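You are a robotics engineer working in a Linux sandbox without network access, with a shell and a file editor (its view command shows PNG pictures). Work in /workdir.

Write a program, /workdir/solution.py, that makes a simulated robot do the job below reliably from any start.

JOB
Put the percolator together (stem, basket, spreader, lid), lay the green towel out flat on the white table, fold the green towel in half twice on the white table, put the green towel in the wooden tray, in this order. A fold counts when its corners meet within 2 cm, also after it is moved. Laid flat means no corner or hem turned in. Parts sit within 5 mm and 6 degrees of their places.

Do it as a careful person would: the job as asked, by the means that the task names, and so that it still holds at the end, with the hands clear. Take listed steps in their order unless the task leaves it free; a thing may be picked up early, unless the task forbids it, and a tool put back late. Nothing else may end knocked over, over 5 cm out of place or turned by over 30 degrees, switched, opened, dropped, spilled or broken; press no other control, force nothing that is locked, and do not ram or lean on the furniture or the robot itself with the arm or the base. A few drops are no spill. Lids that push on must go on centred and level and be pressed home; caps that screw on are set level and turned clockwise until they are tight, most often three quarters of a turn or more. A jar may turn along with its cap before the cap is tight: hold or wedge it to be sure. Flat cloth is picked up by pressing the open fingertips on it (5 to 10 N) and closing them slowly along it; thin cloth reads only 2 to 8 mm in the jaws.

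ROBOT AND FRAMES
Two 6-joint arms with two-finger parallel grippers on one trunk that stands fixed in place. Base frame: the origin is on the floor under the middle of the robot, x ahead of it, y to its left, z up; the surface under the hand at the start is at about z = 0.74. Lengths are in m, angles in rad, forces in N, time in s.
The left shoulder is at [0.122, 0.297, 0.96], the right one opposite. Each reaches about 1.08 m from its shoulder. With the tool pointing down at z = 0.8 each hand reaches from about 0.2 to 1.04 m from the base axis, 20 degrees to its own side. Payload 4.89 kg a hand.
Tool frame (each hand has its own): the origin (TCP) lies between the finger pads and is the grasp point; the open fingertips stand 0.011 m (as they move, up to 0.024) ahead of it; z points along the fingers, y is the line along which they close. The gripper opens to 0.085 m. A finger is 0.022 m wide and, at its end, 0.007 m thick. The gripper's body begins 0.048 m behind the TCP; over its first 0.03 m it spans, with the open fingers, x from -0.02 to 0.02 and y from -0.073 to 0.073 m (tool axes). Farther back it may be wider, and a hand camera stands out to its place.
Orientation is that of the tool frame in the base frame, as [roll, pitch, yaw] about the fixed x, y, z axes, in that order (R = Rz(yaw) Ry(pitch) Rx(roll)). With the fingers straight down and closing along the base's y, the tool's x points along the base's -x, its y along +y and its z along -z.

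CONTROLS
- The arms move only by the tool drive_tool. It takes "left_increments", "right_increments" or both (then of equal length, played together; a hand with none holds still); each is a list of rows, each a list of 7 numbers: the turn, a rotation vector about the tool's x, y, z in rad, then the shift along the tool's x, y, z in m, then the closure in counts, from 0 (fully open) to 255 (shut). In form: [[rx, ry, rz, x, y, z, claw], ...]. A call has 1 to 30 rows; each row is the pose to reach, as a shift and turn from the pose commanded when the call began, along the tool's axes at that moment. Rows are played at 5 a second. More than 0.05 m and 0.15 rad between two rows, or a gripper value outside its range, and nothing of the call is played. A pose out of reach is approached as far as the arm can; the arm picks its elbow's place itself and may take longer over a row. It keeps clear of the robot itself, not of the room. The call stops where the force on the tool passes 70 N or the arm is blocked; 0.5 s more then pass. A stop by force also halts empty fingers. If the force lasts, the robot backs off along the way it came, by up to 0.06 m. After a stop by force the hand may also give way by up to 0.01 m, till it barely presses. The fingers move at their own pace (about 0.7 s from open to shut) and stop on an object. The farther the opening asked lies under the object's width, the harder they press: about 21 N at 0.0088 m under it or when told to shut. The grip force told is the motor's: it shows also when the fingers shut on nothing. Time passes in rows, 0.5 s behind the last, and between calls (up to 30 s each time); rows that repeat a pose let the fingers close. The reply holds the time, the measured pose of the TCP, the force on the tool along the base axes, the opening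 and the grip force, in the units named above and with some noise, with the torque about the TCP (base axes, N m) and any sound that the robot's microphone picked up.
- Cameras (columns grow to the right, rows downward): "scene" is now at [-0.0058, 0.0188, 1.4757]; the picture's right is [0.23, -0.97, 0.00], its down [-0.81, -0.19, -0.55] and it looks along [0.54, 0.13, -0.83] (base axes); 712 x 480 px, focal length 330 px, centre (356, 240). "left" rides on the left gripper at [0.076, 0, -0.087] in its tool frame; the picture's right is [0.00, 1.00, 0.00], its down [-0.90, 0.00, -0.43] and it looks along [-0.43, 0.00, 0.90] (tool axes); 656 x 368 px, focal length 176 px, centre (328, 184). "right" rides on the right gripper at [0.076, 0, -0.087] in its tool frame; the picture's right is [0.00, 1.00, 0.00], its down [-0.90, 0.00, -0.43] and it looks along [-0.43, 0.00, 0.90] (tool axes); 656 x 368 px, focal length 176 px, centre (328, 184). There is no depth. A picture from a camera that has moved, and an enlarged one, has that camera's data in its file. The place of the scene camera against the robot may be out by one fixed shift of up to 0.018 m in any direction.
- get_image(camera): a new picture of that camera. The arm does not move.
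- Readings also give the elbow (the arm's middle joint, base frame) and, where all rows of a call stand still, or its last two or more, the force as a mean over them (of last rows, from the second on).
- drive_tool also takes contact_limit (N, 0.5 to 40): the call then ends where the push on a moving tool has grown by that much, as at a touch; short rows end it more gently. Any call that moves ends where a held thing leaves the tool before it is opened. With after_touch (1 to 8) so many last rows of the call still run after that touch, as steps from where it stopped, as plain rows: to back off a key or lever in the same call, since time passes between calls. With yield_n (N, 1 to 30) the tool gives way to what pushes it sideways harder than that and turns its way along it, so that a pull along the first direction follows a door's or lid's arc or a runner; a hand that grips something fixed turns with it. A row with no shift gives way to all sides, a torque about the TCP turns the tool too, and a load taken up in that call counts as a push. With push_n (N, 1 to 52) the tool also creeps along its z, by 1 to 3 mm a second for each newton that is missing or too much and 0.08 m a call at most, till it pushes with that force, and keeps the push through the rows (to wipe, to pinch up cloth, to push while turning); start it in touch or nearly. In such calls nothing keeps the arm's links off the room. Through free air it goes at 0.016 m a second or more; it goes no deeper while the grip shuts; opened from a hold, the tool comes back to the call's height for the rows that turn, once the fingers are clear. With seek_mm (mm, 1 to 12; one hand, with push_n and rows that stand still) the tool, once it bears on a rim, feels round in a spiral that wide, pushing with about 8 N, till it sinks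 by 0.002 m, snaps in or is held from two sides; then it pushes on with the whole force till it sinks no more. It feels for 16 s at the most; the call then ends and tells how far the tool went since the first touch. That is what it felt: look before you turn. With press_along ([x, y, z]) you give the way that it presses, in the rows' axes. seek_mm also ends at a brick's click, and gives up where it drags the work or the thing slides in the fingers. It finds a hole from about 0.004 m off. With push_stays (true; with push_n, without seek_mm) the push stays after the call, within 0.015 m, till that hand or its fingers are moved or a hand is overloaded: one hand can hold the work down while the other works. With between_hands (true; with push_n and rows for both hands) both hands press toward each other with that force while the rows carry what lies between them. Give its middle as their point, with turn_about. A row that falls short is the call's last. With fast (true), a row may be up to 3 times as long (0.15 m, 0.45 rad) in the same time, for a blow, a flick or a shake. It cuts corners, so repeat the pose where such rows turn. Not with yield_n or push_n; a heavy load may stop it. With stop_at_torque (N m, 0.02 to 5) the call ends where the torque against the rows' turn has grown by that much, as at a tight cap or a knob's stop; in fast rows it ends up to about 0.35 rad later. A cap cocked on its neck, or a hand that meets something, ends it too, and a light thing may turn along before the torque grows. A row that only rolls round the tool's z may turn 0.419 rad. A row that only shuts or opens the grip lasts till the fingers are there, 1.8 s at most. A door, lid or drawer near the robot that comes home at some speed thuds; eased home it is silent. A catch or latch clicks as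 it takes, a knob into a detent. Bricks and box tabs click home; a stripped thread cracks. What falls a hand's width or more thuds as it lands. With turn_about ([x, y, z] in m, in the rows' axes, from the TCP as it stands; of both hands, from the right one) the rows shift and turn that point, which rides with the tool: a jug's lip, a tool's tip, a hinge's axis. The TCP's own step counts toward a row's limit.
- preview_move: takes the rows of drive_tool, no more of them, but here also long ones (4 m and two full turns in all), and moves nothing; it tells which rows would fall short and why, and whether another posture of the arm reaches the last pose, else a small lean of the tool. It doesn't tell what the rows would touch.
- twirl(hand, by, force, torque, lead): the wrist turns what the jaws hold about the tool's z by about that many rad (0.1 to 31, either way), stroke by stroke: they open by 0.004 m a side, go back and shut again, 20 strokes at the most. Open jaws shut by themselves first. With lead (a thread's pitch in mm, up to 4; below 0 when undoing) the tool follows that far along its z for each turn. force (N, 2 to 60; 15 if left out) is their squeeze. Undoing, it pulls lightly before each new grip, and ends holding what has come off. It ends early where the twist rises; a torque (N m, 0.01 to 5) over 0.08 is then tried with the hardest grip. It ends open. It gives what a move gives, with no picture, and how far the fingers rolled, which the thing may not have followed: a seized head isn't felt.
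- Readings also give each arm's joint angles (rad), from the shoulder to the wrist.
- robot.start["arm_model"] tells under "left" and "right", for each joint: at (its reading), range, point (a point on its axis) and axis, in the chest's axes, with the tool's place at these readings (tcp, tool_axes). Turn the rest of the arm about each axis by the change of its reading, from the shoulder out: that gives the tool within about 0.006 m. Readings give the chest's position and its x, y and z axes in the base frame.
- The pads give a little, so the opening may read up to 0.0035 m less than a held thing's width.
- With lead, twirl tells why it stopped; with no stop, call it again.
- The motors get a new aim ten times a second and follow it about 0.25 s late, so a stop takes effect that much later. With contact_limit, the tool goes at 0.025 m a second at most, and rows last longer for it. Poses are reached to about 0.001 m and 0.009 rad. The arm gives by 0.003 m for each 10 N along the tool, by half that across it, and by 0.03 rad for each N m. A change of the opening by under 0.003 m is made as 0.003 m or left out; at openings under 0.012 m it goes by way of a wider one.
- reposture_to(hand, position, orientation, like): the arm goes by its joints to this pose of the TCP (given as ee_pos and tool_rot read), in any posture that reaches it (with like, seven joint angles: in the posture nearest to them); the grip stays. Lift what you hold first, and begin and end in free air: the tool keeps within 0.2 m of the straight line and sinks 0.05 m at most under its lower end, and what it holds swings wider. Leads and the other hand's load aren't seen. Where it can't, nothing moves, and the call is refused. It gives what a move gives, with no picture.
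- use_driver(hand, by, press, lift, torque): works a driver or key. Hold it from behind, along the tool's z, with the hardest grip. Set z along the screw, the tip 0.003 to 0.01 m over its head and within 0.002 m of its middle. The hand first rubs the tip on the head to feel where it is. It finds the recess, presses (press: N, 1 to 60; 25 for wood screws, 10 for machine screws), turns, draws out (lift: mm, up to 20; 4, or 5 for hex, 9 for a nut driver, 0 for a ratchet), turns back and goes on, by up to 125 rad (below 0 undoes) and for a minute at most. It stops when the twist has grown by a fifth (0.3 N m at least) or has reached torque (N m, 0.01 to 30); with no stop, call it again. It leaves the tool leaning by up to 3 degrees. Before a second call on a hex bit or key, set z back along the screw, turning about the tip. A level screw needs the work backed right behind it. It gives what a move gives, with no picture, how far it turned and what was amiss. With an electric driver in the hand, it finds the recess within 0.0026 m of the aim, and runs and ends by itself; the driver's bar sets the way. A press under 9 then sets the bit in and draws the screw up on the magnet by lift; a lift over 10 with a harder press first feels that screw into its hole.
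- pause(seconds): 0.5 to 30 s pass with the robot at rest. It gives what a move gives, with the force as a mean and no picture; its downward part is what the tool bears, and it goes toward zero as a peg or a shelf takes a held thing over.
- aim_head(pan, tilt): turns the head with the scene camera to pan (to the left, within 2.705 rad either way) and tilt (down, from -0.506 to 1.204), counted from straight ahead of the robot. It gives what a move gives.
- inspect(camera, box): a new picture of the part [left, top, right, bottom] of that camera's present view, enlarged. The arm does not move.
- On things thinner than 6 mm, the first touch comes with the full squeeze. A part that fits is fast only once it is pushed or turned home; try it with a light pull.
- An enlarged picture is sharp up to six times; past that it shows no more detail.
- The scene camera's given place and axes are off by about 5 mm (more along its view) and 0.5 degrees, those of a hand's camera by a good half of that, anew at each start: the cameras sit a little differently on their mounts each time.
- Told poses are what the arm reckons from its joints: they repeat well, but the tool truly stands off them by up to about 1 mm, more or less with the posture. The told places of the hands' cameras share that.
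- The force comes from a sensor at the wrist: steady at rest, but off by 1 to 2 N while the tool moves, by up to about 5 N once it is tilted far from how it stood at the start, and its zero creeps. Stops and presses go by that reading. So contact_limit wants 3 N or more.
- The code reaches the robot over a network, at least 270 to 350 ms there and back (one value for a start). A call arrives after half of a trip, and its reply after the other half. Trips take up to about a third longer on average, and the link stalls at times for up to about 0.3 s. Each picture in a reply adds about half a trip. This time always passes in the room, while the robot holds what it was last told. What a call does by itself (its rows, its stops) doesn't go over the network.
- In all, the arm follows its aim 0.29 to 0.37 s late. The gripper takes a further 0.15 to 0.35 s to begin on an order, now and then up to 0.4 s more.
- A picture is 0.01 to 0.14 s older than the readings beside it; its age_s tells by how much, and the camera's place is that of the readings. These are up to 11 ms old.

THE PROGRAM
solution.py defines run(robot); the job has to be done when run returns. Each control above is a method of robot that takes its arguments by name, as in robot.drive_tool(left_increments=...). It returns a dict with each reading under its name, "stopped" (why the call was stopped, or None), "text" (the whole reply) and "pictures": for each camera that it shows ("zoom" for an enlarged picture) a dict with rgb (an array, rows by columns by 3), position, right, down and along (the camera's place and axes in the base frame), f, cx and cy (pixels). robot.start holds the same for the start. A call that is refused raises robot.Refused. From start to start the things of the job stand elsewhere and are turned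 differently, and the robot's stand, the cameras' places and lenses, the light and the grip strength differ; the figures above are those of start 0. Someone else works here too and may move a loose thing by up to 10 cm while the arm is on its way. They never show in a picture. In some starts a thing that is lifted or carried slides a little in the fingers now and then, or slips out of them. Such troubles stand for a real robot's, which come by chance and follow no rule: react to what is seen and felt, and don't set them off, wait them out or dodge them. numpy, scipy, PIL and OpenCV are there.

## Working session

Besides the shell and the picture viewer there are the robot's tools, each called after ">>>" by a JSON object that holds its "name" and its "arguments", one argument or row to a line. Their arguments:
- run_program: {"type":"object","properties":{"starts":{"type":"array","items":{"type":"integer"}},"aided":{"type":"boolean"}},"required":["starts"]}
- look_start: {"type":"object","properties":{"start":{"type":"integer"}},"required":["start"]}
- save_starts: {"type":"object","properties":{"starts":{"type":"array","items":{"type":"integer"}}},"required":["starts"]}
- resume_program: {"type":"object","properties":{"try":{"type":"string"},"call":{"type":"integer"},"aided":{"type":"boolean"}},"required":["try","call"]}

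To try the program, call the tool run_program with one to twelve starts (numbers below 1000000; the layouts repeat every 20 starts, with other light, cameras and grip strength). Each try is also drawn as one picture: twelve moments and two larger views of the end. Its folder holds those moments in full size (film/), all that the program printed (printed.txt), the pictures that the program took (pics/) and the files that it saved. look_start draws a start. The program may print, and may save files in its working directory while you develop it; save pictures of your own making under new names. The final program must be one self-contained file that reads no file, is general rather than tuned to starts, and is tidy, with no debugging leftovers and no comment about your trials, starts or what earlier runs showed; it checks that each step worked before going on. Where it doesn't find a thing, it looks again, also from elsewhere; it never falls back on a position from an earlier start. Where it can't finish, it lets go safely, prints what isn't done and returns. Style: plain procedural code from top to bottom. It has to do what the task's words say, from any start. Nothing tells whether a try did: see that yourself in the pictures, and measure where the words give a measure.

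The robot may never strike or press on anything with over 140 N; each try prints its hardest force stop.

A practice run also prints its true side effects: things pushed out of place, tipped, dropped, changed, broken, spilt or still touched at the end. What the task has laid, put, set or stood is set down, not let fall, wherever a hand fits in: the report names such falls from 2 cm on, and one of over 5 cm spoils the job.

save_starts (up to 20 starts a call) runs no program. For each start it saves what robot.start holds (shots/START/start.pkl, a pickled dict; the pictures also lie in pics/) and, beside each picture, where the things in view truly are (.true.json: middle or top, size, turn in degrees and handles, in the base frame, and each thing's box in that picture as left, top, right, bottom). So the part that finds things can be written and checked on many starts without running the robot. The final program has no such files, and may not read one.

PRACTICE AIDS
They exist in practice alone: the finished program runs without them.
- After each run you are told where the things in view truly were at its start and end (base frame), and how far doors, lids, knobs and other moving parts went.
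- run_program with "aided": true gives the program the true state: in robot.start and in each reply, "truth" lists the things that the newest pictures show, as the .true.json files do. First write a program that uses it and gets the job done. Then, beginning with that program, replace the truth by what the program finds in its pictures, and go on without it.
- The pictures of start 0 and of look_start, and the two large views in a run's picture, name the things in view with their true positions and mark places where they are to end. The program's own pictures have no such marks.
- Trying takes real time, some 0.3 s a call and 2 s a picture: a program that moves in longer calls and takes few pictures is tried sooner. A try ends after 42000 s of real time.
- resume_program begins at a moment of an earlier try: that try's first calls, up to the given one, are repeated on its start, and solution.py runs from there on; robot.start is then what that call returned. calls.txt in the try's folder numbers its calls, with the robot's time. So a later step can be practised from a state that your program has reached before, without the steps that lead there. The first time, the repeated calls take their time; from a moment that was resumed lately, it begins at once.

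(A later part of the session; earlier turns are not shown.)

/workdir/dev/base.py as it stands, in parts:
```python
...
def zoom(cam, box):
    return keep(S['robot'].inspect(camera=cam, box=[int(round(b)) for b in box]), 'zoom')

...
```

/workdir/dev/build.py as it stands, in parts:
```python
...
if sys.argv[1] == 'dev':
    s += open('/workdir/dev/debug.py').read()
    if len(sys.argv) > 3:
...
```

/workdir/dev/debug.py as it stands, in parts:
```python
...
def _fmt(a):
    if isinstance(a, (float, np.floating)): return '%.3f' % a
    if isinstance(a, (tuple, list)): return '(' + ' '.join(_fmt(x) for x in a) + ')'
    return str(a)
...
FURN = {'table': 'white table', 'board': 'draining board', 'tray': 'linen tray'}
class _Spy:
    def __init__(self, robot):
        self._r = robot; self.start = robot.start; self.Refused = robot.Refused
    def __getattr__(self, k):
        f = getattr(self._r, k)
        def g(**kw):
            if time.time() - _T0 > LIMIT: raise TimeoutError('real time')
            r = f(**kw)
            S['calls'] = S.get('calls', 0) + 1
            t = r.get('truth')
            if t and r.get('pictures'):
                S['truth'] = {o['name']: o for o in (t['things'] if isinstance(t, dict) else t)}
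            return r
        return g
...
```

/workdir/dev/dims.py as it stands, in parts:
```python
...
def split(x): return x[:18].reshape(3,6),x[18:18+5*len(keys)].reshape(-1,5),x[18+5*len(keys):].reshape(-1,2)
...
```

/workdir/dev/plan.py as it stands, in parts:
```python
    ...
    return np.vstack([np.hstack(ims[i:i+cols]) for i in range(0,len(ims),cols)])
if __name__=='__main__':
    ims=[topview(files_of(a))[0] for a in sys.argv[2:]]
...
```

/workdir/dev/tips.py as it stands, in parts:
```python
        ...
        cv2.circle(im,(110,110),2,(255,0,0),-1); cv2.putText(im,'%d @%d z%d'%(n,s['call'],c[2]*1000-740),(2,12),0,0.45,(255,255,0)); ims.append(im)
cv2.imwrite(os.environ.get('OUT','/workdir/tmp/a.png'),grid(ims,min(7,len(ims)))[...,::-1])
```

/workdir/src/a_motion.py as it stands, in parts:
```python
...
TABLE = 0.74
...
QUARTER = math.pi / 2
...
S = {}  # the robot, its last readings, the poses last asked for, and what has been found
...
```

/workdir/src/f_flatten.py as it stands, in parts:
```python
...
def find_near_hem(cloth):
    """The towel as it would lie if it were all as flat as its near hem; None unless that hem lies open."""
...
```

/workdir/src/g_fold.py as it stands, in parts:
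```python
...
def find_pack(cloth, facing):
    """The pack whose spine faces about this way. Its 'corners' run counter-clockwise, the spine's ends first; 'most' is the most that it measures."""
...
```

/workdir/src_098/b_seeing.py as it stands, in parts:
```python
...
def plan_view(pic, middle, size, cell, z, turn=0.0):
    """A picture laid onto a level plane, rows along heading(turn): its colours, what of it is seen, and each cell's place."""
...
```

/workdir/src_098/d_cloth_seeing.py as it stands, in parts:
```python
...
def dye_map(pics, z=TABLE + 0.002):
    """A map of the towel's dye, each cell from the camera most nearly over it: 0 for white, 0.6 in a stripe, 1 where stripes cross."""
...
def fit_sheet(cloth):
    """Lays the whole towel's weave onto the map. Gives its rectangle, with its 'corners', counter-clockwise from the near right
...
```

```bash
cd /workdir && printf '\n\n' | cat - src/c_percolator.py > tmp/c.py && mv tmp/c.py src/c_percolator.py && python3 dev/build.py final && cp solution.py tmp/final_103.py && grep -n -B3 "^# -----" solution.py | grep -v "^--" | awk -F'[-:]' '{print $0}' | cut -c1-90 | head -60
```

```text
1916 lines
unused: []
28-    """A step could not be done."""
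29-
30-
31:# ---------------------------------------------------------------- geometry
84-    return np.minimum(box['size'][0] / 2 - np.abs(d @ u), box['size'][1] / 2 - np.abs(d
85-
86-
87:# ---------------------------------------------------------------- the arms' bodies
156-    return q_best
157-
158-
159:# ---------------------------------------------------------------- moving
250-        S['lens'][h] = dict(pic, position=R.T @ (pic['position'] - q[:3]), **{k: R.T @
251-
252-
253:# ---------------------------------------------------------------- pictures
329-    return {'xy': xy, 'cell': cell, **{k: m / total for k, m in maps.items()}}
330-
331-
332:# ---------------------------------------------------------------- finding shapes by t
467-    return None
468-
469-
470:# ---------------------------------------------------------------- the table, the drai
508-    calibrate('right', rectangle(TRAY_SIZE), np.array([*S['tray']['at'], TRAY_RIM, 0, 
509-
510-
511:# ---------------------------------------------------------------- the percolator
775-    S['assembled'] = True
776-
777-
778:# ---------------------------------------------------------------- a stem that has fal
883-    return False
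884-
885-
886:# ---------------------------------------------------------------- seeing the towel
1040-    return at, U[0], U[1], np.corrcoef(dye_at(cloth, at + local @ U).ravel(), model.r
1041-
1042-
1043:# ---------------------------------------------------------------- handling cloth
1339-    return False
1340-
1341-
1342:# ---------------------------------------------------------------- holding an edge by
1420-                for s, height in ((-0.008, 0.018), (-0.008, 0.018), (0.04, 0.022), (0
1421-
1422-
1423:# ---------------------------------------------------------------- laying the towel f
1629-    raise Unfinished('the towel does not lie flat')
1630-
1631-
1632:# ---------------------------------------------------------------- folding the towel
1794-    return None
1795-
1796-
1797:# ---------------------------------------------------------------- putting the towel 
1869-            put_down()
1870-
1871-
1872:# ---------------------------------------------------------------- the job
```

>>> {"name": "run_program", "arguments": {
  "starts": [200,201,202,203,204,205,206,207,208,209,211,216]
}}

```text
start 200: the program ran to its end; ended at 2944 s after 1067 calls; force stops 0; side effects: none; picture: runs/103_start200/film.png
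truly, at the start (base frame, m): pump stem middle [0.611, 0.65, 0.811], turned 152.0 degrees; coffee basket middle [0.445, 0.648, 0.769], turned 88.0 degrees; spreader disc middle [0.333, 0.6, 0.757], turned -102.0 degrees; percolator lid middle [0.339, 0.403, 0.765], turned -118.0 degrees; green towel middle [0.541, 0.255, 0.757], its own corners [[0.518, 0.381, 0.741], [0.453, 0.284, 0.741], [0.621, 0.194, 0.741], [0.587, 0.373, 0.741]], 31% lying open; white table top [0.675, 0.145, 0.74], turned -90.0 degrees; linen tray top [0.554, -0.25, 0.745], turned -73.0 degrees; percolator pot middle [0.546, 0.485, 0.814], turned -90.0 degrees; draining board middle [0.475, 0.545, 0.744], turned -90.0 degrees; wooden tray middle [0.554, -0.25, 0.754], turned -73.0 degrees
truly, at the end (base frame, m): pump stem middle [0.535, 0.484, 0.815], turned 151.0 degrees; coffee basket middle [0.535, 0.484, 0.833], turned 90.0 degrees; spreader disc middle [0.535, 0.484, 0.861], turned -102.0 degrees; percolator lid middle [0.535, 0.486, 0.89], turned -117.0 degrees; green towel middle [0.5, 0.152, 0.746], its own corners [[0.607, -0.062, 0.753], [0.608, 0.349, 0.741], [0.42, 0.347, 0.754], [0.428, -0.021, 0.743]], 73% lying open; white table top [0.675, 0.145, 0.74], turned -90.0 degrees; linen tray top [0.554, -0.25, 0.745], turned -73.0 degrees; percolator pot middle [0.546, 0.485, 0.814], turned -90.0 degrees; draining board middle [0.475, 0.545, 0.744], turned -90.0 degrees; wooden tray middle [0.554, -0.25, 0.754], turned -73.0 degrees
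Stopped, because the towel does not lie flat. Not done: lay the towel flat, fold the towel twice, put the towel in the tray.

start 201: the program ran to its end; ended at 2460 s after 885 calls; force stops 0; side effects: none; picture: runs/103_start201/film.png
truly, at the start (base frame, m): pump stem middle [0.67, 0.492, 0.808], turned -123.0 degrees; coffee basket middle [0.478, 0.463, 0.769], turned -90.0 degrees; spreader disc middle [0.357, 0.5, 0.757], turned -170.0 degrees; percolator lid middle [0.368, 0.299, 0.767], turned -168.0 degrees; green towel middle [0.541, 0.105, 0.757], its own corners [[0.518, 0.231, 0.741], [0.453, 0.134, 0.741], [0.621, 0.044, 0.741], [0.587, 0.223, 0.741]], 31% lying open; white table top [0.675, -0.005, 0.74], turned -90.0 degrees; linen tray top [0.532, -0.443, 0.745], turned -90.0 degrees; percolator pot middle [0.546, 0.335, 0.814], turned -90.0 degrees; draining board middle [0.475, 0.395, 0.744], turned -90.0 degrees
truly, at the end (base frame, m): pump stem middle [0.535, 0.335, 0.815], turned -124.0 degrees; coffee basket middle [0.534, 0.336, 0.833], turned -90.0 degrees; spreader disc middle [0.534, 0.335, 0.861], turned -170.0 degrees; percolator lid middle [0.535, 0.335, 0.89], turned -168.0 degrees; green towel middle [0.535, -0.445, 0.749], its own corners [[0.421, -0.383, 0.757], [0.439, -0.388, 0.755], [0.427, -0.377, 0.752], [0.426, -0.378, 0.751]], 26% lying open; white table top [0.675, -0.005, 0.74], turned -90.0 degrees; linen tray top [0.532, -0.443, 0.745], turned -90.0 degrees; percolator pot middle [0.546, 0.335, 0.814], turned -90.0 degrees; draining board middle [0.475, 0.395, 0.744], turned -90.0 degrees; wooden tray middle [0.532, -0.443, 0.754], turned -90.0 degrees
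The job is done.

start 202: the program ran to its end; ended at 1005 s after 387 calls; force stops 0; side effects: none; picture: runs/103_start202/film.png
truly, at the start (base frame, m): pump stem middle [0.648, 0.604, 0.811], turned -35.0 degrees; coffee basket middle [0.478, 0.563, 0.769], turned -90.0 degrees; spreader disc middle [0.361, 0.549, 0.757], turned 91.0 degrees; percolator lid middle [0.33, 0.403, 0.767], turned 21.0 degrees; green towel middle [0.541, 0.205, 0.757], its own corners [[0.518, 0.331, 0.741], [0.453, 0.234, 0.741], [0.621, 0.144, 0.741], [0.587, 0.323, 0.741]], 31% lying open; white table top [0.675, 0.095, 0.74], turned -90.0 degrees; linen tray top [0.498, -0.316, 0.745], turned -84.0 degrees; percolator pot middle [0.546, 0.435, 0.814], turned -90.0 degrees; draining board middle [0.475, 0.495, 0.744], turned -90.0 degrees
truly, at the end (base frame, m): pump stem middle [0.535, 0.433, 0.815], turned -36.0 degrees; coffee basket middle [0.535, 0.434, 0.833], turned -90.0 degrees; spreader disc middle [0.534, 0.433, 0.861], turned 91.0 degrees; percolator lid middle [0.535, 0.435, 0.89], turned 21.0 degrees; green towel middle [0.499, -0.317, 0.749], its own corners [[0.381, -0.261, 0.75], [0.379, -0.271, 0.752], [0.381, -0.267, 0.746], [0.381, -0.266, 0.748]], 26% lying open; white table top [0.675, 0.095, 0.74], turned -90.0 degrees; linen tray top [0.498, -0.316, 0.745], turned -84.0 degrees; percolator pot middle [0.546, 0.435, 0.814], turned -90.0 degrees; draining board middle [0.475, 0.495, 0.744], turned -90.0 degrees; wooden tray middle [0.498, -0.316, 0.754], turned -84.0 degrees
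The job is done.

start 203: the program ran to its end; ended at 842 s after 332 calls; force stops 0; side effects: none; picture: runs/103_start203/film.png
truly, at the start (base frame, m): pump stem middle [0.713, 0.704, 0.811], turned 17.0 degrees; coffee basket middle [0.579, 0.681, 0.769], turned -165.0 degrees; spreader disc middle [0.425, 0.707, 0.757], turned 50.0 degrees; percolator lid middle [0.468, 0.497, 0.767], turned 98.0 degrees; green towel middle [0.641, 0.305, 0.757], its own corners [[0.618, 0.431, 0.741], [0.553, 0.334, 0.741], [0.721, 0.244, 0.741], [0.687, 0.423, 0.741]], 31% lying open; white table top [0.775, 0.195, 0.74], turned -90.0 degrees; linen tray top [0.643, -0.222, 0.745], turned -116.0 degrees; percolator pot middle [0.646, 0.535, 0.814], turned -90.0 degrees; draining board middle [0.575, 0.595, 0.744], turned -90.0 degrees
truly, at the end (base frame, m): pump stem middle [0.633, 0.535, 0.815], turned 18.0 degrees; coffee basket middle [0.633, 0.536, 0.833], turned -164.0 degrees; spreader disc middle [0.633, 0.535, 0.861], turned 47.0 degrees; percolator lid middle [0.635, 0.534, 0.89], turned 99.0 degrees; green towel middle [0.645, -0.221, 0.749], its own corners [[0.578, -0.112, 0.755], [0.58, -0.11, 0.754], [0.58, -0.11, 0.748], [0.578, -0.112, 0.746]], 26% lying open; white table top [0.775, 0.195, 0.74], turned -90.0 degrees; linen tray top [0.643, -0.222, 0.745], turned -116.0 degrees; percolator pot middle [0.645, 0.535, 0.814], turned -89.0 degrees; draining board middle [0.575, 0.595, 0.744], turned -90.0 degrees; wooden tray middle [0.643, -0.222, 0.754], turned -116.0 degrees
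The job is done.

start 204: the program ran to its end; ended at 879 s after 354 calls; force stops 0; side effects: none; picture: runs/103_start204/film.png
truly, at the start (base frame, m): pump stem middle [0.718, 0.541, 0.811], turned 51.0 degrees; coffee basket middle [0.571, 0.498, 0.769], turned 19.0 degrees; spreader disc middle [0.436, 0.52, 0.757], turned -17.0 degrees; percolator lid middle [0.458, 0.327, 0.767], turned -175.0 degrees; green towel middle [0.641, 0.155, 0.757], its own corners [[0.618, 0.281, 0.741], [0.553, 0.184, 0.741], [0.721, 0.094, 0.741], [0.687, 0.273, 0.741]], 31% lying open; white table top [0.775, 0.045, 0.74], turned -90.0 degrees; linen tray top [0.597, -0.373, 0.745], turned -79.0 degrees; percolator pot middle [0.646, 0.385, 0.814], turned -90.0 degrees; draining board middle [0.575, 0.445, 0.744], turned -90.0 degrees
truly, at the end (base frame, m): pump stem middle [0.635, 0.387, 0.815], turned 78.0 degrees; coffee basket middle [0.636, 0.388, 0.833], turned 32.0 degrees; spreader disc middle [0.636, 0.388, 0.861], turned -2.0 degrees; percolator lid middle [0.635, 0.386, 0.89], turned -175.0 degrees; green towel middle [0.6, -0.375, 0.749], its own corners [[0.477, -0.338, 0.755], [0.477, -0.331, 0.75], [0.476, -0.335, 0.748], [0.479, -0.335, 0.746]], 26% lying open; white table top [0.775, 0.045, 0.74], turned -90.0 degrees; linen tray top [0.597, -0.373, 0.745], turned -79.0 degrees; percolator pot middle [0.646, 0.385, 0.814], turned -90.0 degrees; draining board middle [0.575, 0.445, 0.744], turned -90.0 degrees; wooden tray middle [0.597, -0.373, 0.754], turned -79.0 degrees
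The job is done.

start 205: the program ran to its end; ended at 836 s after 331 calls; force stops 0; side effects: none; picture: runs/103_start205/film.png
truly, at the start (base frame, m): pump stem middle [0.697, 0.583, 0.811], turned 142.0 degrees; coffee basket middle [0.515, 0.569, 0.769], turned 16.0 degrees; spreader disc middle [0.402, 0.571, 0.757], turned 89.0 degrees; percolator lid middle [0.387, 0.401, 0.767], turned -47.0 degrees; green towel middle [0.591, 0.205, 0.757], its own corners [[0.567, 0.332, 0.741], [0.503, 0.234, 0.741], [0.671, 0.144, 0.741], [0.637, 0.323, 0.741]], 31% lying open; white table top [0.725, 0.095, 0.74], turned -90.0 degrees; linen tray top [0.601, -0.329, 0.745], turned -82.0 degrees; percolator pot middle [0.595, 0.435, 0.814], turned -90.0 degrees; draining board middle [0.525, 0.495, 0.744], turned -90.0 degrees
truly, at the end (base frame, m): pump stem middle [0.583, 0.434, 0.815], turned 140.0 degrees; coffee basket middle [0.582, 0.434, 0.833], turned 15.0 degrees; spreader disc middle [0.582, 0.435, 0.861], turned 89.0 degrees; percolator lid middle [0.585, 0.436, 0.89], turned -47.0 degrees; green towel middle [0.607, -0.323, 0.749], its own corners [[0.491, -0.277, 0.754], [0.492, -0.268, 0.755], [0.486, -0.27, 0.748], [0.491, -0.271, 0.746]], 26% lying open; white table top [0.725, 0.095, 0.74], turned -90.0 degrees; linen tray top [0.601, -0.329, 0.745], turned -82.0 degrees; percolator pot middle [0.596, 0.435, 0.814], turned -90.0 degrees; draining board middle [0.525, 0.495, 0.744], turned -90.0 degrees; wooden tray middle [0.601, -0.329, 0.754], turned -82.0 degrees
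The job is done.

start 206: the program ran to its end; ended at 888 s after 370 calls; force stops 0; side effects: none; picture: runs/103_start206/film.png
truly, at the start (base frame, m): pump stem middle [0.697, 0.618, 0.811], turned -133.0 degrees; coffee basket middle [0.531, 0.682, 0.767], turned 149.0 degrees; spreader disc middle [0.409, 0.672, 0.757], turned -102.0 degrees; percolator lid middle [0.372, 0.437, 0.765], turned -134.0 degrees; green towel middle [0.591, 0.255, 0.757], its own corners [[0.568, 0.381, 0.741], [0.503, 0.284, 0.741], [0.671, 0.194, 0.741], [0.637, 0.373, 0.741]], 31% lying open; white table top [0.725, 0.145, 0.74], turned -90.0 degrees; linen tray top [0.528, -0.253, 0.745], turned -115.0 degrees; percolator pot middle [0.596, 0.485, 0.814], turned -90.0 degrees; draining board middle [0.525, 0.545, 0.744], turned -90.0 degrees; wooden tray middle [0.528, -0.253, 0.754], turned -115.0 degrees
truly, at the end (base frame, m): pump stem middle [0.585, 0.485, 0.815], turned -133.0 degrees; coffee basket middle [0.585, 0.486, 0.833], turned 154.0 degrees; spreader disc middle [0.585, 0.485, 0.861], turned -101.0 degrees; percolator lid middle [0.586, 0.485, 0.89], turned -130.0 degrees; green towel middle [0.534, -0.254, 0.749], its own corners [[0.459, -0.149, 0.75], [0.464, -0.142, 0.749], [0.465, -0.145, 0.747], [0.463, -0.146, 0.746]], 26% lying open; white table top [0.725, 0.145, 0.74], turned -90.0 degrees; linen tray top [0.528, -0.253, 0.745], turned -115.0 degrees; percolator pot middle [0.596, 0.485, 0.814], turned -90.0 degrees; draining board middle [0.525, 0.545, 0.744], turned -90.0 degrees; wooden tray middle [0.528, -0.253, 0.754], turned -115.0 degrees
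The job is done.

start 207: the program ran to its end; ended at 927 s after 369 calls; force stops 0; side effects: none; picture: runs/103_start207/film.png
truly, at the start (base frame, m): pump stem middle [0.618, 0.629, 0.811], turned 64.0 degrees; coffee basket middle [0.478, 0.613, 0.769], turned -90.0 degrees; spreader disc middle [0.349, 0.668, 0.757], turned 135.0 degrees; percolator lid middle [0.344, 0.436, 0.767], turned 95.0 degrees; green towel middle [0.541, 0.255, 0.757], its own corners [[0.518, 0.381, 0.741], [0.453, 0.284, 0.741], [0.621, 0.194, 0.741], [0.587, 0.373, 0.741]], 31% lying open; white table top [0.675, 0.145, 0.74], turned -90.0 degrees; linen tray top [0.503, -0.29, 0.745], turned -83.0 degrees; percolator pot middle [0.546, 0.485, 0.814], turned -90.0 degrees; draining board middle [0.475, 0.545, 0.744], turned -90.0 degrees; wooden tray middle [0.503, -0.29, 0.754], turned -83.0 degrees
truly, at the end (base frame, m): pump stem middle [0.534, 0.485, 0.815], turned 74.0 degrees; coffee basket middle [0.534, 0.485, 0.833], turned -90.0 degrees; spreader disc middle [0.534, 0.486, 0.861], turned 136.0 degrees; percolator lid middle [0.536, 0.485, 0.89], turned 91.0 degrees; green towel middle [0.505, -0.287, 0.75], its own corners [[0.388, -0.24, 0.755], [0.387, -0.232, 0.749], [0.386, -0.235, 0.747], [0.393, -0.233, 0.746]], 25% lying open; white table top [0.675, 0.145, 0.74], turned -90.0 degrees; linen tray top [0.503, -0.29, 0.745], turned -83.0 degrees; percolator pot middle [0.546, 0.485, 0.814], turned -90.0 degrees; draining board middle [0.475, 0.545, 0.744], turned -90.0 degrees; wooden tray middle [0.503, -0.29, 0.754], turned -83.0 degrees
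The job is done.

start 208: the program ran to its end; ended at 862 s after 334 calls; force stops 0; side effects: none; picture: runs/103_start208/film.png
truly, at the start (base frame, m): pump stem middle [0.787, 0.689, 0.811], turned 74.0 degrees; coffee basket middle [0.643, 0.685, 0.769], turned 94.0 degrees; spreader disc middle [0.496, 0.708, 0.757], turned -25.0 degrees; percolator lid middle [0.466, 0.507, 0.767], turned -52.0 degrees; green towel middle [0.691, 0.305, 0.757], its own corners [[0.668, 0.431, 0.741], [0.603, 0.334, 0.741], [0.771, 0.244, 0.741], [0.737, 0.423, 0.741]], 31% lying open; white table top [0.825, 0.195, 0.74], turned -90.0 degrees; linen tray top [0.609, -0.187, 0.745], turned -79.0 degrees; percolator pot middle [0.696, 0.535, 0.814], turned -90.0 degrees; draining board middle [0.625, 0.595, 0.744], turned -90.0 degrees; wooden tray middle [0.609, -0.187, 0.754], turned -79.0 degrees
truly, at the end (base frame, m): pump stem middle [0.685, 0.534, 0.815], turned 75.0 degrees; coffee basket middle [0.685, 0.535, 0.833], turned 90.0 degrees; spreader disc middle [0.685, 0.534, 0.861], turned -29.0 degrees; percolator lid middle [0.685, 0.535, 0.89], turned -51.0 degrees; green towel middle [0.616, -0.189, 0.749], its own corners [[0.495, -0.149, 0.746], [0.494, -0.146, 0.747], [0.494, -0.143, 0.749], [0.496, -0.151, 0.751]], 25% lying open; white table top [0.825, 0.195, 0.74], turned -90.0 degrees; linen tray top [0.609, -0.187, 0.745], turned -79.0 degrees; percolator pot middle [0.696, 0.535, 0.814], turned -90.0 degrees; draining board middle [0.625, 0.595, 0.744], turned -90.0 degrees; wooden tray middle [0.609, -0.187, 0.754], turned -79.0 degrees
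The job is done.

start 209: the program ran to its end; ended at 846 s after 335 calls; force stops 0; side effects: none; picture: runs/103_start209/film.png
truly, at the start (base frame, m): pump stem middle [0.684, 0.534, 0.811], turned 102.0 degrees; coffee basket middle [0.578, 0.513, 0.769], turned -90.0 degrees; spreader disc middle [0.442, 0.568, 0.757], turned -47.0 degrees; percolator lid middle [0.447, 0.302, 0.765], turned 103.0 degrees; green towel middle [0.641, 0.155, 0.757], its own corners [[0.618, 0.281, 0.741], [0.553, 0.184, 0.741], [0.721, 0.094, 0.741], [0.687, 0.273, 0.741]], 31% lying open; white table top [0.775, 0.045, 0.74], turned -90.0 degrees; linen tray top [0.638, -0.388, 0.745], turned -91.0 degrees; percolator pot middle [0.646, 0.385, 0.814], turned -90.0 degrees; draining board middle [0.575, 0.445, 0.744], turned -90.0 degrees; wooden tray middle [0.638, -0.388, 0.754], turned -91.0 degrees
truly, at the end (base frame, m): pump stem middle [0.635, 0.384, 0.815], turned 102.0 degrees; coffee basket middle [0.635, 0.385, 0.833], turned -90.0 degrees; spreader disc middle [0.634, 0.384, 0.861], turned -46.0 degrees; percolator lid middle [0.636, 0.385, 0.89], turned 104.0 degrees; green towel middle [0.641, -0.386, 0.749], its own corners [[0.533, -0.32, 0.754], [0.533, -0.312, 0.749], [0.535, -0.313, 0.748], [0.538, -0.313, 0.746]], 26% lying open; white table top [0.775, 0.045, 0.74], turned -90.0 degrees; linen tray top [0.638, -0.388, 0.745], turned -91.0 degrees; percolator pot middle [0.646, 0.385, 0.814], turned -90.0 degrees; draining board middle [0.575, 0.445, 0.744], turned -90.0 degrees; wooden tray middle [0.638, -0.388, 0.754], turned -91.0 degrees
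The job is done.

start 211: the program ran to its end; ended at 982 s after 377 calls; force stops 0; side effects: none; picture: runs/103_start211/film.png
truly, at the start (base frame, m): pump stem middle [0.588, 0.564, 0.811], turned 146.0 degrees; coffee basket middle [0.442, 0.565, 0.769], turned -5.0 degrees; spreader disc middle [0.322, 0.584, 0.755], turned 170.0 degrees; percolator lid middle [0.329, 0.338, 0.767], turned 93.0 degrees; green towel middle [0.491, 0.155, 0.757], its own corners [[0.468, 0.281, 0.741], [0.403, 0.184, 0.741], [0.571, 0.094, 0.741], [0.537, 0.273, 0.741]], 31% lying open; white table top [0.625, 0.045, 0.74], turned -90.0 degrees; linen tray top [0.472, -0.373, 0.745], turned -105.0 degrees; percolator pot middle [0.496, 0.385, 0.814], turned -90.0 degrees; draining board middle [0.425, 0.445, 0.744], turned -90.0 degrees
truly, at the end (base frame, m): pump stem middle [0.485, 0.384, 0.815], turned 146.0 degrees; coffee basket middle [0.485, 0.384, 0.833], turned -2.0 degrees; spreader disc middle [0.486, 0.384, 0.861], turned 169.0 degrees; percolator lid middle [0.486, 0.385, 0.89], turned 93.0 degrees; green towel middle [0.478, -0.371, 0.752], its own corners [[0.388, -0.283, 0.747], [0.394, -0.28, 0.746], [0.38, -0.295, 0.755], [0.386, -0.277, 0.751]], 24% lying open; white table top [0.625, 0.045, 0.74], turned -90.0 degrees; linen tray top [0.472, -0.373, 0.745], turned -105.0 degrees; percolator pot middle [0.496, 0.385, 0.814], turned -90.0 degrees; draining board middle [0.425, 0.445, 0.744], turned -90.0 degrees; wooden tray middle [0.472, -0.373, 0.754], turned -105.0 degrees
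The job is done.

start 216: the program ran to its end; ended at 844 s after 333 calls; force stops 0; side effects: none; picture: runs/103_start216/film.png
truly, at the start (base frame, m): pump stem middle [0.719, 0.608, 0.809], turned 80.0 degrees; coffee basket middle [0.535, 0.616, 0.769], turned -96.0 degrees; spreader disc middle [0.379, 0.624, 0.756], turned 160.0 degrees; percolator lid middle [0.416, 0.391, 0.767], turned -164.0 degrees; green towel middle [0.591, 0.205, 0.757], its own corners [[0.568, 0.331, 0.741], [0.503, 0.234, 0.741], [0.671, 0.144, 0.741], [0.637, 0.323, 0.741]], 31% lying open; white table top [0.725, 0.095, 0.74], turned -90.0 degrees; linen tray top [0.625, -0.33, 0.745], turned -101.0 degrees; percolator pot middle [0.596, 0.435, 0.814], turned -90.0 degrees; draining board middle [0.525, 0.495, 0.744], turned -90.0 degrees; wooden tray middle [0.625, -0.33, 0.754], turned -101.0 degrees
truly, at the end (base frame, m): pump stem middle [0.585, 0.435, 0.815], turned 80.0 degrees; coffee basket middle [0.585, 0.435, 0.833], turned -91.0 degrees; spreader disc middle [0.585, 0.436, 0.861], turned 149.0 degrees; percolator lid middle [0.585, 0.435, 0.89], turned -164.0 degrees; green towel middle [0.632, -0.332, 0.749], its own corners [[0.536, -0.249, 0.758], [0.54, -0.236, 0.748], [0.54, -0.238, 0.747], [0.55, -0.239, 0.746]], 26% lying open; white table top [0.725, 0.095, 0.74], turned -90.0 degrees; linen tray top [0.625, -0.33, 0.745], turned -101.0 degrees; percolator pot middle [0.596, 0.435, 0.814], turned -90.0 degrees; draining board middle [0.525, 0.495, 0.744], turned -90.0 degrees; wooden tray middle [0.625, -0.33, 0.754], turned -101.0 degrees
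The job is done.
```

```bash
cd /workdir; ls runs/103_start200 runs/103_start200/film; ls runs/103_start200/pics | wc -l; ls runs/103_start200/pics | tail -8; cat runs/103_start200/pics/$(ls runs/103_start200/pics | grep json | tail -1); for f in runs/103_start200/*.txt; do echo $f; head -c 600 $f; done; python3 - <<'EOF'
import numpy as np
from scipy.spatial.distance import pdist
D={201:[[0.421, -0.383, 0.757], [0.439, -0.388, 0.755], [0.427, -0.377, 0.752], [0.426, -0.378, 0.751]],202:[[0.381, -0.261, 0.75], [0.379, -0.271, 0.752], [0.381, -0.267, 0.746], [0.381, -0.266, 0.748]],203:[[0.578, -0.112, 0.755], [0.58, -0.11, 0.754], [0.58, -0.11, 0.748], [0.578, -0.112, 0.746]],204:[[0.477, -0.338, 0.755], [0.477, -0.331, 0.75], [0.476, -0.335, 0.748], [0.479, -0.335, 0.746]],205:[[0.491, -0.277, 0.754], [0.492, -0.268, 0.755], [0.486, -0.27, 0.748], [0.491, -0.271, 0.746]],206:[[0.459, -0.149, 0.75], [0.464, -0.142, 0.749], [0.465, -0.145, 0.747], [0.463, -0.146, 0.746]],207:[[0.388, -0.24, 0.755], [0.387, -0.232, 0.749], [0.386, -0.235, 0.747], [0.393, -0.233, 0.746]],208:[[0.495, -0.149, 0.746], [0.494, -0.146, 0.747], [0.494, -0.143, 0.749], [0.496, -0.151, 0.751]],209:[[0.533, -0.32, 0.754], [0.533, -0.312, 0.749], [0.535, -0.313, 0.748], [0.538, -0.313, 0.746]],211:[[0.388, -0.283, 0.747], [0.394, -0.28, 0.746], [0.38, -0.295, 0.755], [0.386, -0.277, 0.751]],216:[[0.536, -0.249, 0.758], [0.54, -0.236, 0.748], [0.54, -0.238, 0.747], [0.55, -0.239, 0.746]]}
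for k,v in D.items(): print(k, (1000*pdist(v).max()).round(1), (1000*pdist(np.array(v)[:,:2]).max()).round(1))
EOF
```

```text
runs/103_start200:
calls.txt
film
film.png
pics
printed.txt
solution.py

runs/103_start200/film:
00_0s.png
01_59s.png
02_151s.png
03_238s.png
04_384s.png
05_749s.png
06_927s.png
07_1278s.png
08_1579s.png
09_1952s.png
10_2662s.png
11_2944s.png
256
977_zoom.json
977_zoom.png
993_zoom.json
993_zoom.png
998_zoom.json
998_zoom.png
999_zoom.json
999_zoom.png
{"position": [0.746, 0.0446, 1.1894], "right": [1.0, -0.0019, 0.006], "down": [-0.0044, -0.903, 0.4297], "along": [0.0047, -0.4298, -0.903], "f": 326.0, "cx": 331.7, "cy": 341.0, "age_s": 0.022}runs/103_start200/calls.txt
1 2.4 s drive_tool
2 2.7 s get_image
3 3.2 s get_image
4 7.4 s drive_tool
5 7.8 s inspect
6 11.7 s drive_tool
7 12.0 s inspect
8 15.9 s drive_tool
9 16.3 s inspect
10 20.2 s drive_tool
11 20.5 s inspect
12 23.4 s drive_tool
13 23.8 s inspect
14 28.3 s drive_tool
15 32.3 s drive_tool
16 32.6 s inspect
17 35.0 s drive_tool
18 35.3 s inspect
19 37.8 s drive_tool
20 38.2 s inspect
21 40.5 s drive_tool
22 40.9 s inspect
23 43.8 s drive_tool
24 44.2 s inspect
25 48.0 s drive_tool
26 48.4 s inspect
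27 50.5 s drive_tool
28 50.9 s inspect
29 54.7 s drive_tool
30 55.0 s inspect
31 59.0 s drive_tool
32 5runs/103_start200/printed.txt
Stopped, because the towel does not lie flat. Not done: lay the towel flat, fold the towel twice, put the towel in the tray.
201 18.8 18.7
202 10.4 10.2
203 9.0 2.8
204 9.7 7.0
205 10.5 9.1
206 8.7 8.6
207 12.4 8.6
208 8.5 8.2
209 11.7 8.6
211 22.4 20.5
216 21.0 17.2
```

View /workdir/runs/103_start200/film.png

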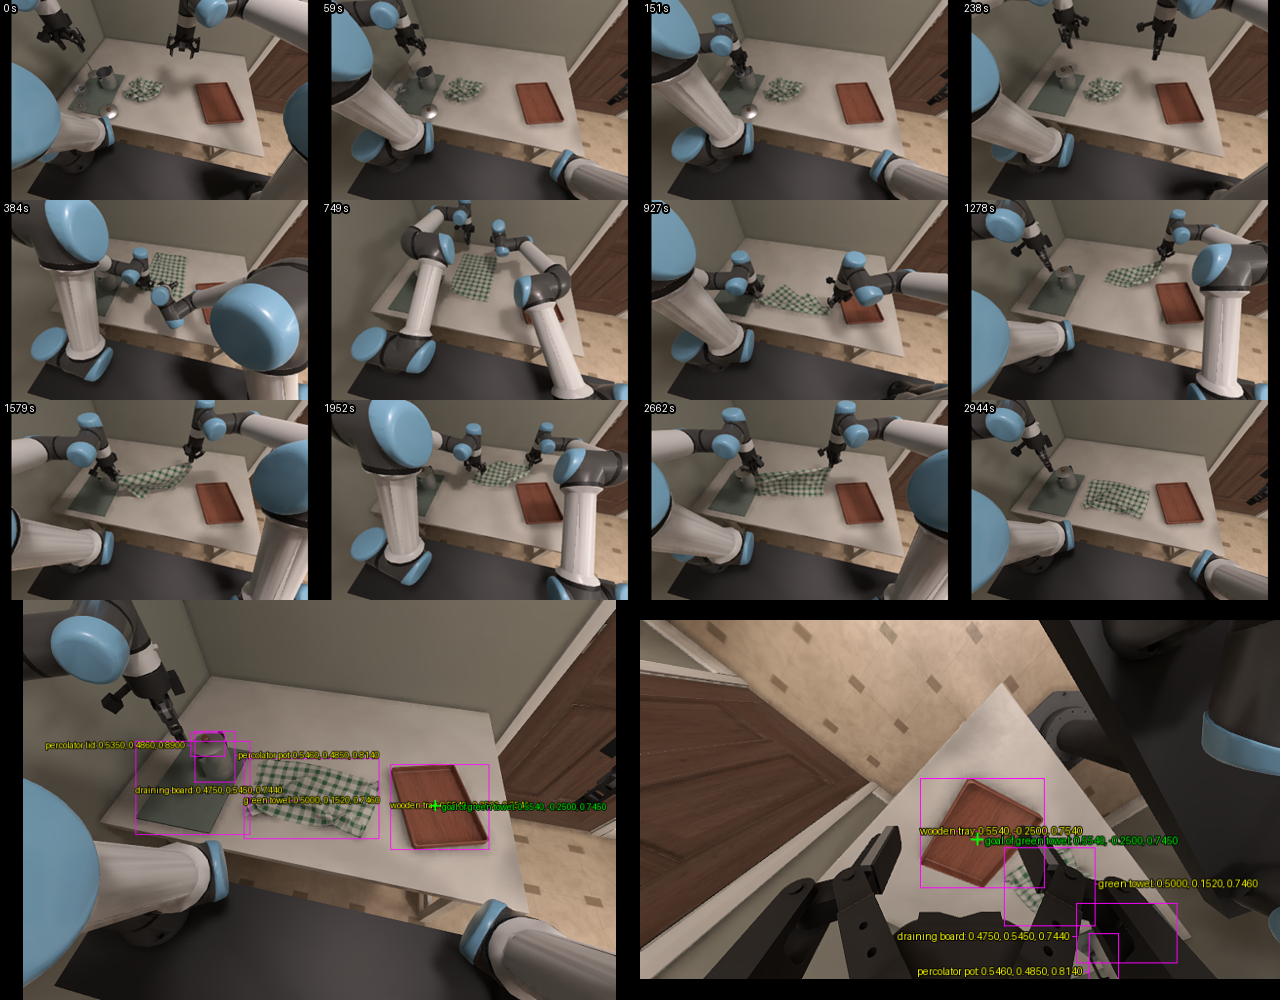

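```bash
cd /workdir && cat > dev/replay.py <<'EOF'
"""replay.py RUN_START size [first last]: top views of all paired looks of an unaided try -> tmp/a.png"""
import sys, glob, json, pickle, os
src = ''.join(open(f).read() for f in sorted(glob.glob('/workdir/src/[a-z]_*.py')))
exec(src); exec(open('/workdir/dev/debug.py').read().split('class _Spy')[0])
def dbg(*a): print(' '.join(_fmt(x) for x in a))
def load(f):
    j = json.load(open(f[:-3] + 'json'))
    return {**{k: np.array(v) if isinstance(v, list) else v for k, v in j.items()}, 'rgb': cv2.imread(f)[..., ::-1].copy()}
def open_try(name):
    r, s = name.split('_'); d = '/workdir/runs/%s_start%s' % (r, s)
    same = [x for x in sorted(glob.glob('/workdir/runs/09[5-9]_start*')) if int(x.split('start')[1]) % 20 == int(s) % 20 and os.path.exists(x + '/shot045.pkl')]
    S.update(pickle.load(open(same[-1] + '/shot045.pkl', 'rb'))['S']); S['n'] = 0; S['assembled'] = True
    return {int(os.path.basename(f).split('_')[0]): f for f in glob.glob(d + '/pics/*zoom.png')}, {int(l.split()[0]): float(l.split()[1]) for l in open(d + '/calls.txt')}
if __name__ == '__main__':
    P, T = open_try(sys.argv[1]); size = float(sys.argv[2]); lo, hi = map(int, sys.argv[3:5]) if sys.argv[3:] else (100, 9999)
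    px, cols, ims = int(os.environ.get('PX', 320)), int(os.environ.get('COLS', 5)), []
    for k in sorted(P):
        if k + 1 in P and lo <= k <= hi:
            pics = [load(P[k]), load(P[k + 1])]; cloth = dye_map(pics)
            if len(cloth['points']) < 500: continue
            print('LOOK', k, T[k], 'spread %.2f' % cloth['spread'])
            if cloth['spread'] > 0.55 and find_near_hem(cloth) and cloth['spread'] > 0.88: fit_sheet(cloth)
            mid = (cloth['points'].min(0) + cloth['points'].max(0)) / 2
            if cloth['spread'] < 0.52:
                _, sides, ang = cv2.minAreaRect(cloth['points'].astype(np.float32)); find_pack(cloth, math.radians(ang) + QUARTER * (sides[0] > sides[1]))
            v = [plan_view(p, mid, (size, size), size / px, TABLE + 0.002) for p in pics]
            w = [np.where(s, np.linalg.norm(xy - p['position'][:2], axis=2), 9) for (_, s, xy), p in zip(v, pics)]
            im = np.where((w[0] < w[1])[..., None], v[0][0], v[1][0])[::-1, ::-1]
            im = np.ascontiguousarray(np.clip(im * 200 / np.percentile(im, 90), 0, 255).astype(np.uint8))
            cv2.putText(im, '%d @%d %.2f,%.2f' % (k, T[k], *mid), (3, 14), 0, 0.45, (255, 0, 0), 1); ims.append(im)
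    ims += [0 * ims[0]] * (-len(ims) % cols)
    cv2.imwrite('/workdir/tmp/a.png', np.vstack([np.hstack(ims[i:i + cols]) for i in range(0, len(ims), cols)])[..., ::-1])
EOF
python3 dev/replay.py 103_200 0.58
```

```text
LOOK 150 326.4 spread 0.28
  pack #0 [212. 227. 175. 187.] fill 0.980
LOOK 201 469.8 spread 0.85
  near hem 0.934 [ 0.5284 -0.0273] [0.5414 0.2679]
LOOK 242 584.2 spread 0.90
  near hem 0.938 [ 0.5029 -0.0158] [0.5118 0.2803]
  sheet c0:504 z-740 b0.00 h0.04 s 7 | c0:956 z-740 b0.04 h0.95 s40 | c0:973 z-740 b0.97 h0.94 s33 | c0:582 z-740 b0.02 h0.03 s11 | None None
LOOK 283 704.3 spread 0.90
  near hem 0.942 [ 0.5033 -0.0198] [0.5082 0.2763]
  sheet c0:505 z-740 b0.00 h0.03 s 7 | c0:956 z-740 b0.05 h0.47 s38 | c0:961 z-740 b0.93 h0.75 s42 | c0:578 z-740 b0.02 h0.05 s 9 | None None
LOOK 304 767.2 spread 0.91
  near hem 0.922 [0.4697 0.0574] [0.4926 0.3529]
  sheet c0:474 z-740 b0.01 h0.03 s 5 | c0:925 z-740 b0.09 h0.94 s34 | c0:970 z-740 b0.97 h0.94 s32 | c0:605 z-740 b0.05 h0.05 s 8 | None None
LOOK 315 791.7 spread 0.90
  near hem 0.940 [ 0.5135 -0.0308] [0.5237 0.265 ]
  sheet c0:516 z-740 b0.01 h0.04 s 9 | c0:965 z-740 b0.02 h0.94 s39 | c0:980 z-740 b0.97 h0.94 s34 | c0:587 z-740 b0.01 h0.03 s10 | None None
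LOOK 355 902.5 spread 0.91
  near hem 0.817 [ 0.5296 -0.0044] [0.5397 0.2847]
LOOK 434 1125.8 spread 0.72
  near hem 0.753 [0.5443 0.0154] [0.6065 0.2938]
LOOK 482 1271.5 spread 0.65
  near hem 0.674 [0.5307 0.0023] [0.5584 0.2782]
LOOK 529 1413.1 spread 0.75
  near hem 0.807 [ 0.5343 -0.0391] [0.5241 0.2473]
LOOK 577 1556.2 spread 0.81
  near hem 0.835 [ 0.5806 -0.0868] [0.5401 0.2033]
LOOK 624 1697.3 spread 0.83
  near hem 0.812 [ 0.5389 -0.0418] [0.5273 0.2487]
LOOK 670 1825.6 spread 0.84
  near hem 0.819 [ 0.5297 -0.0392] [0.5244 0.2539]
LOOK 717 1960.7 spread 0.85
  near hem 0.814 [ 0.5283 -0.0214] [0.5346 0.2712]
LOOK 763 2082.0 spread 0.85
  near hem 0.821 [ 0.5329 -0.0437] [0.5296 0.2486]
LOOK 840 2302.0 spread 0.74
  near hem 0.866 [ 0.5273 -0.0217] [0.5736 0.2651]
LOOK 914 2513.5 spread 0.33
  pack #0 [382. 268. 109. 123.] fill 1.220
LOOK 917 2525.3 spread 0.33
  pack #0 [406. 265. 121. 122.] fill 1.123
LOOK 963 2650.6 spread 0.68
  near hem 0.675 [ 0.5391 -0.0574] [0.5274 0.225 ]
LOOK 998 2751.7 spread 0.41
  pack #0 [464. 288. 129. 119.] fill 1.201
LOOK 1001 2768.1 spread 0.39
  pack #0 [466. 292. 125. 106.] fill 1.219
LOOK 1062 2933.2 spread 0.81
  near hem 0.844 [ 0.4951 -0.0159] [0.5336 0.2708]
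```

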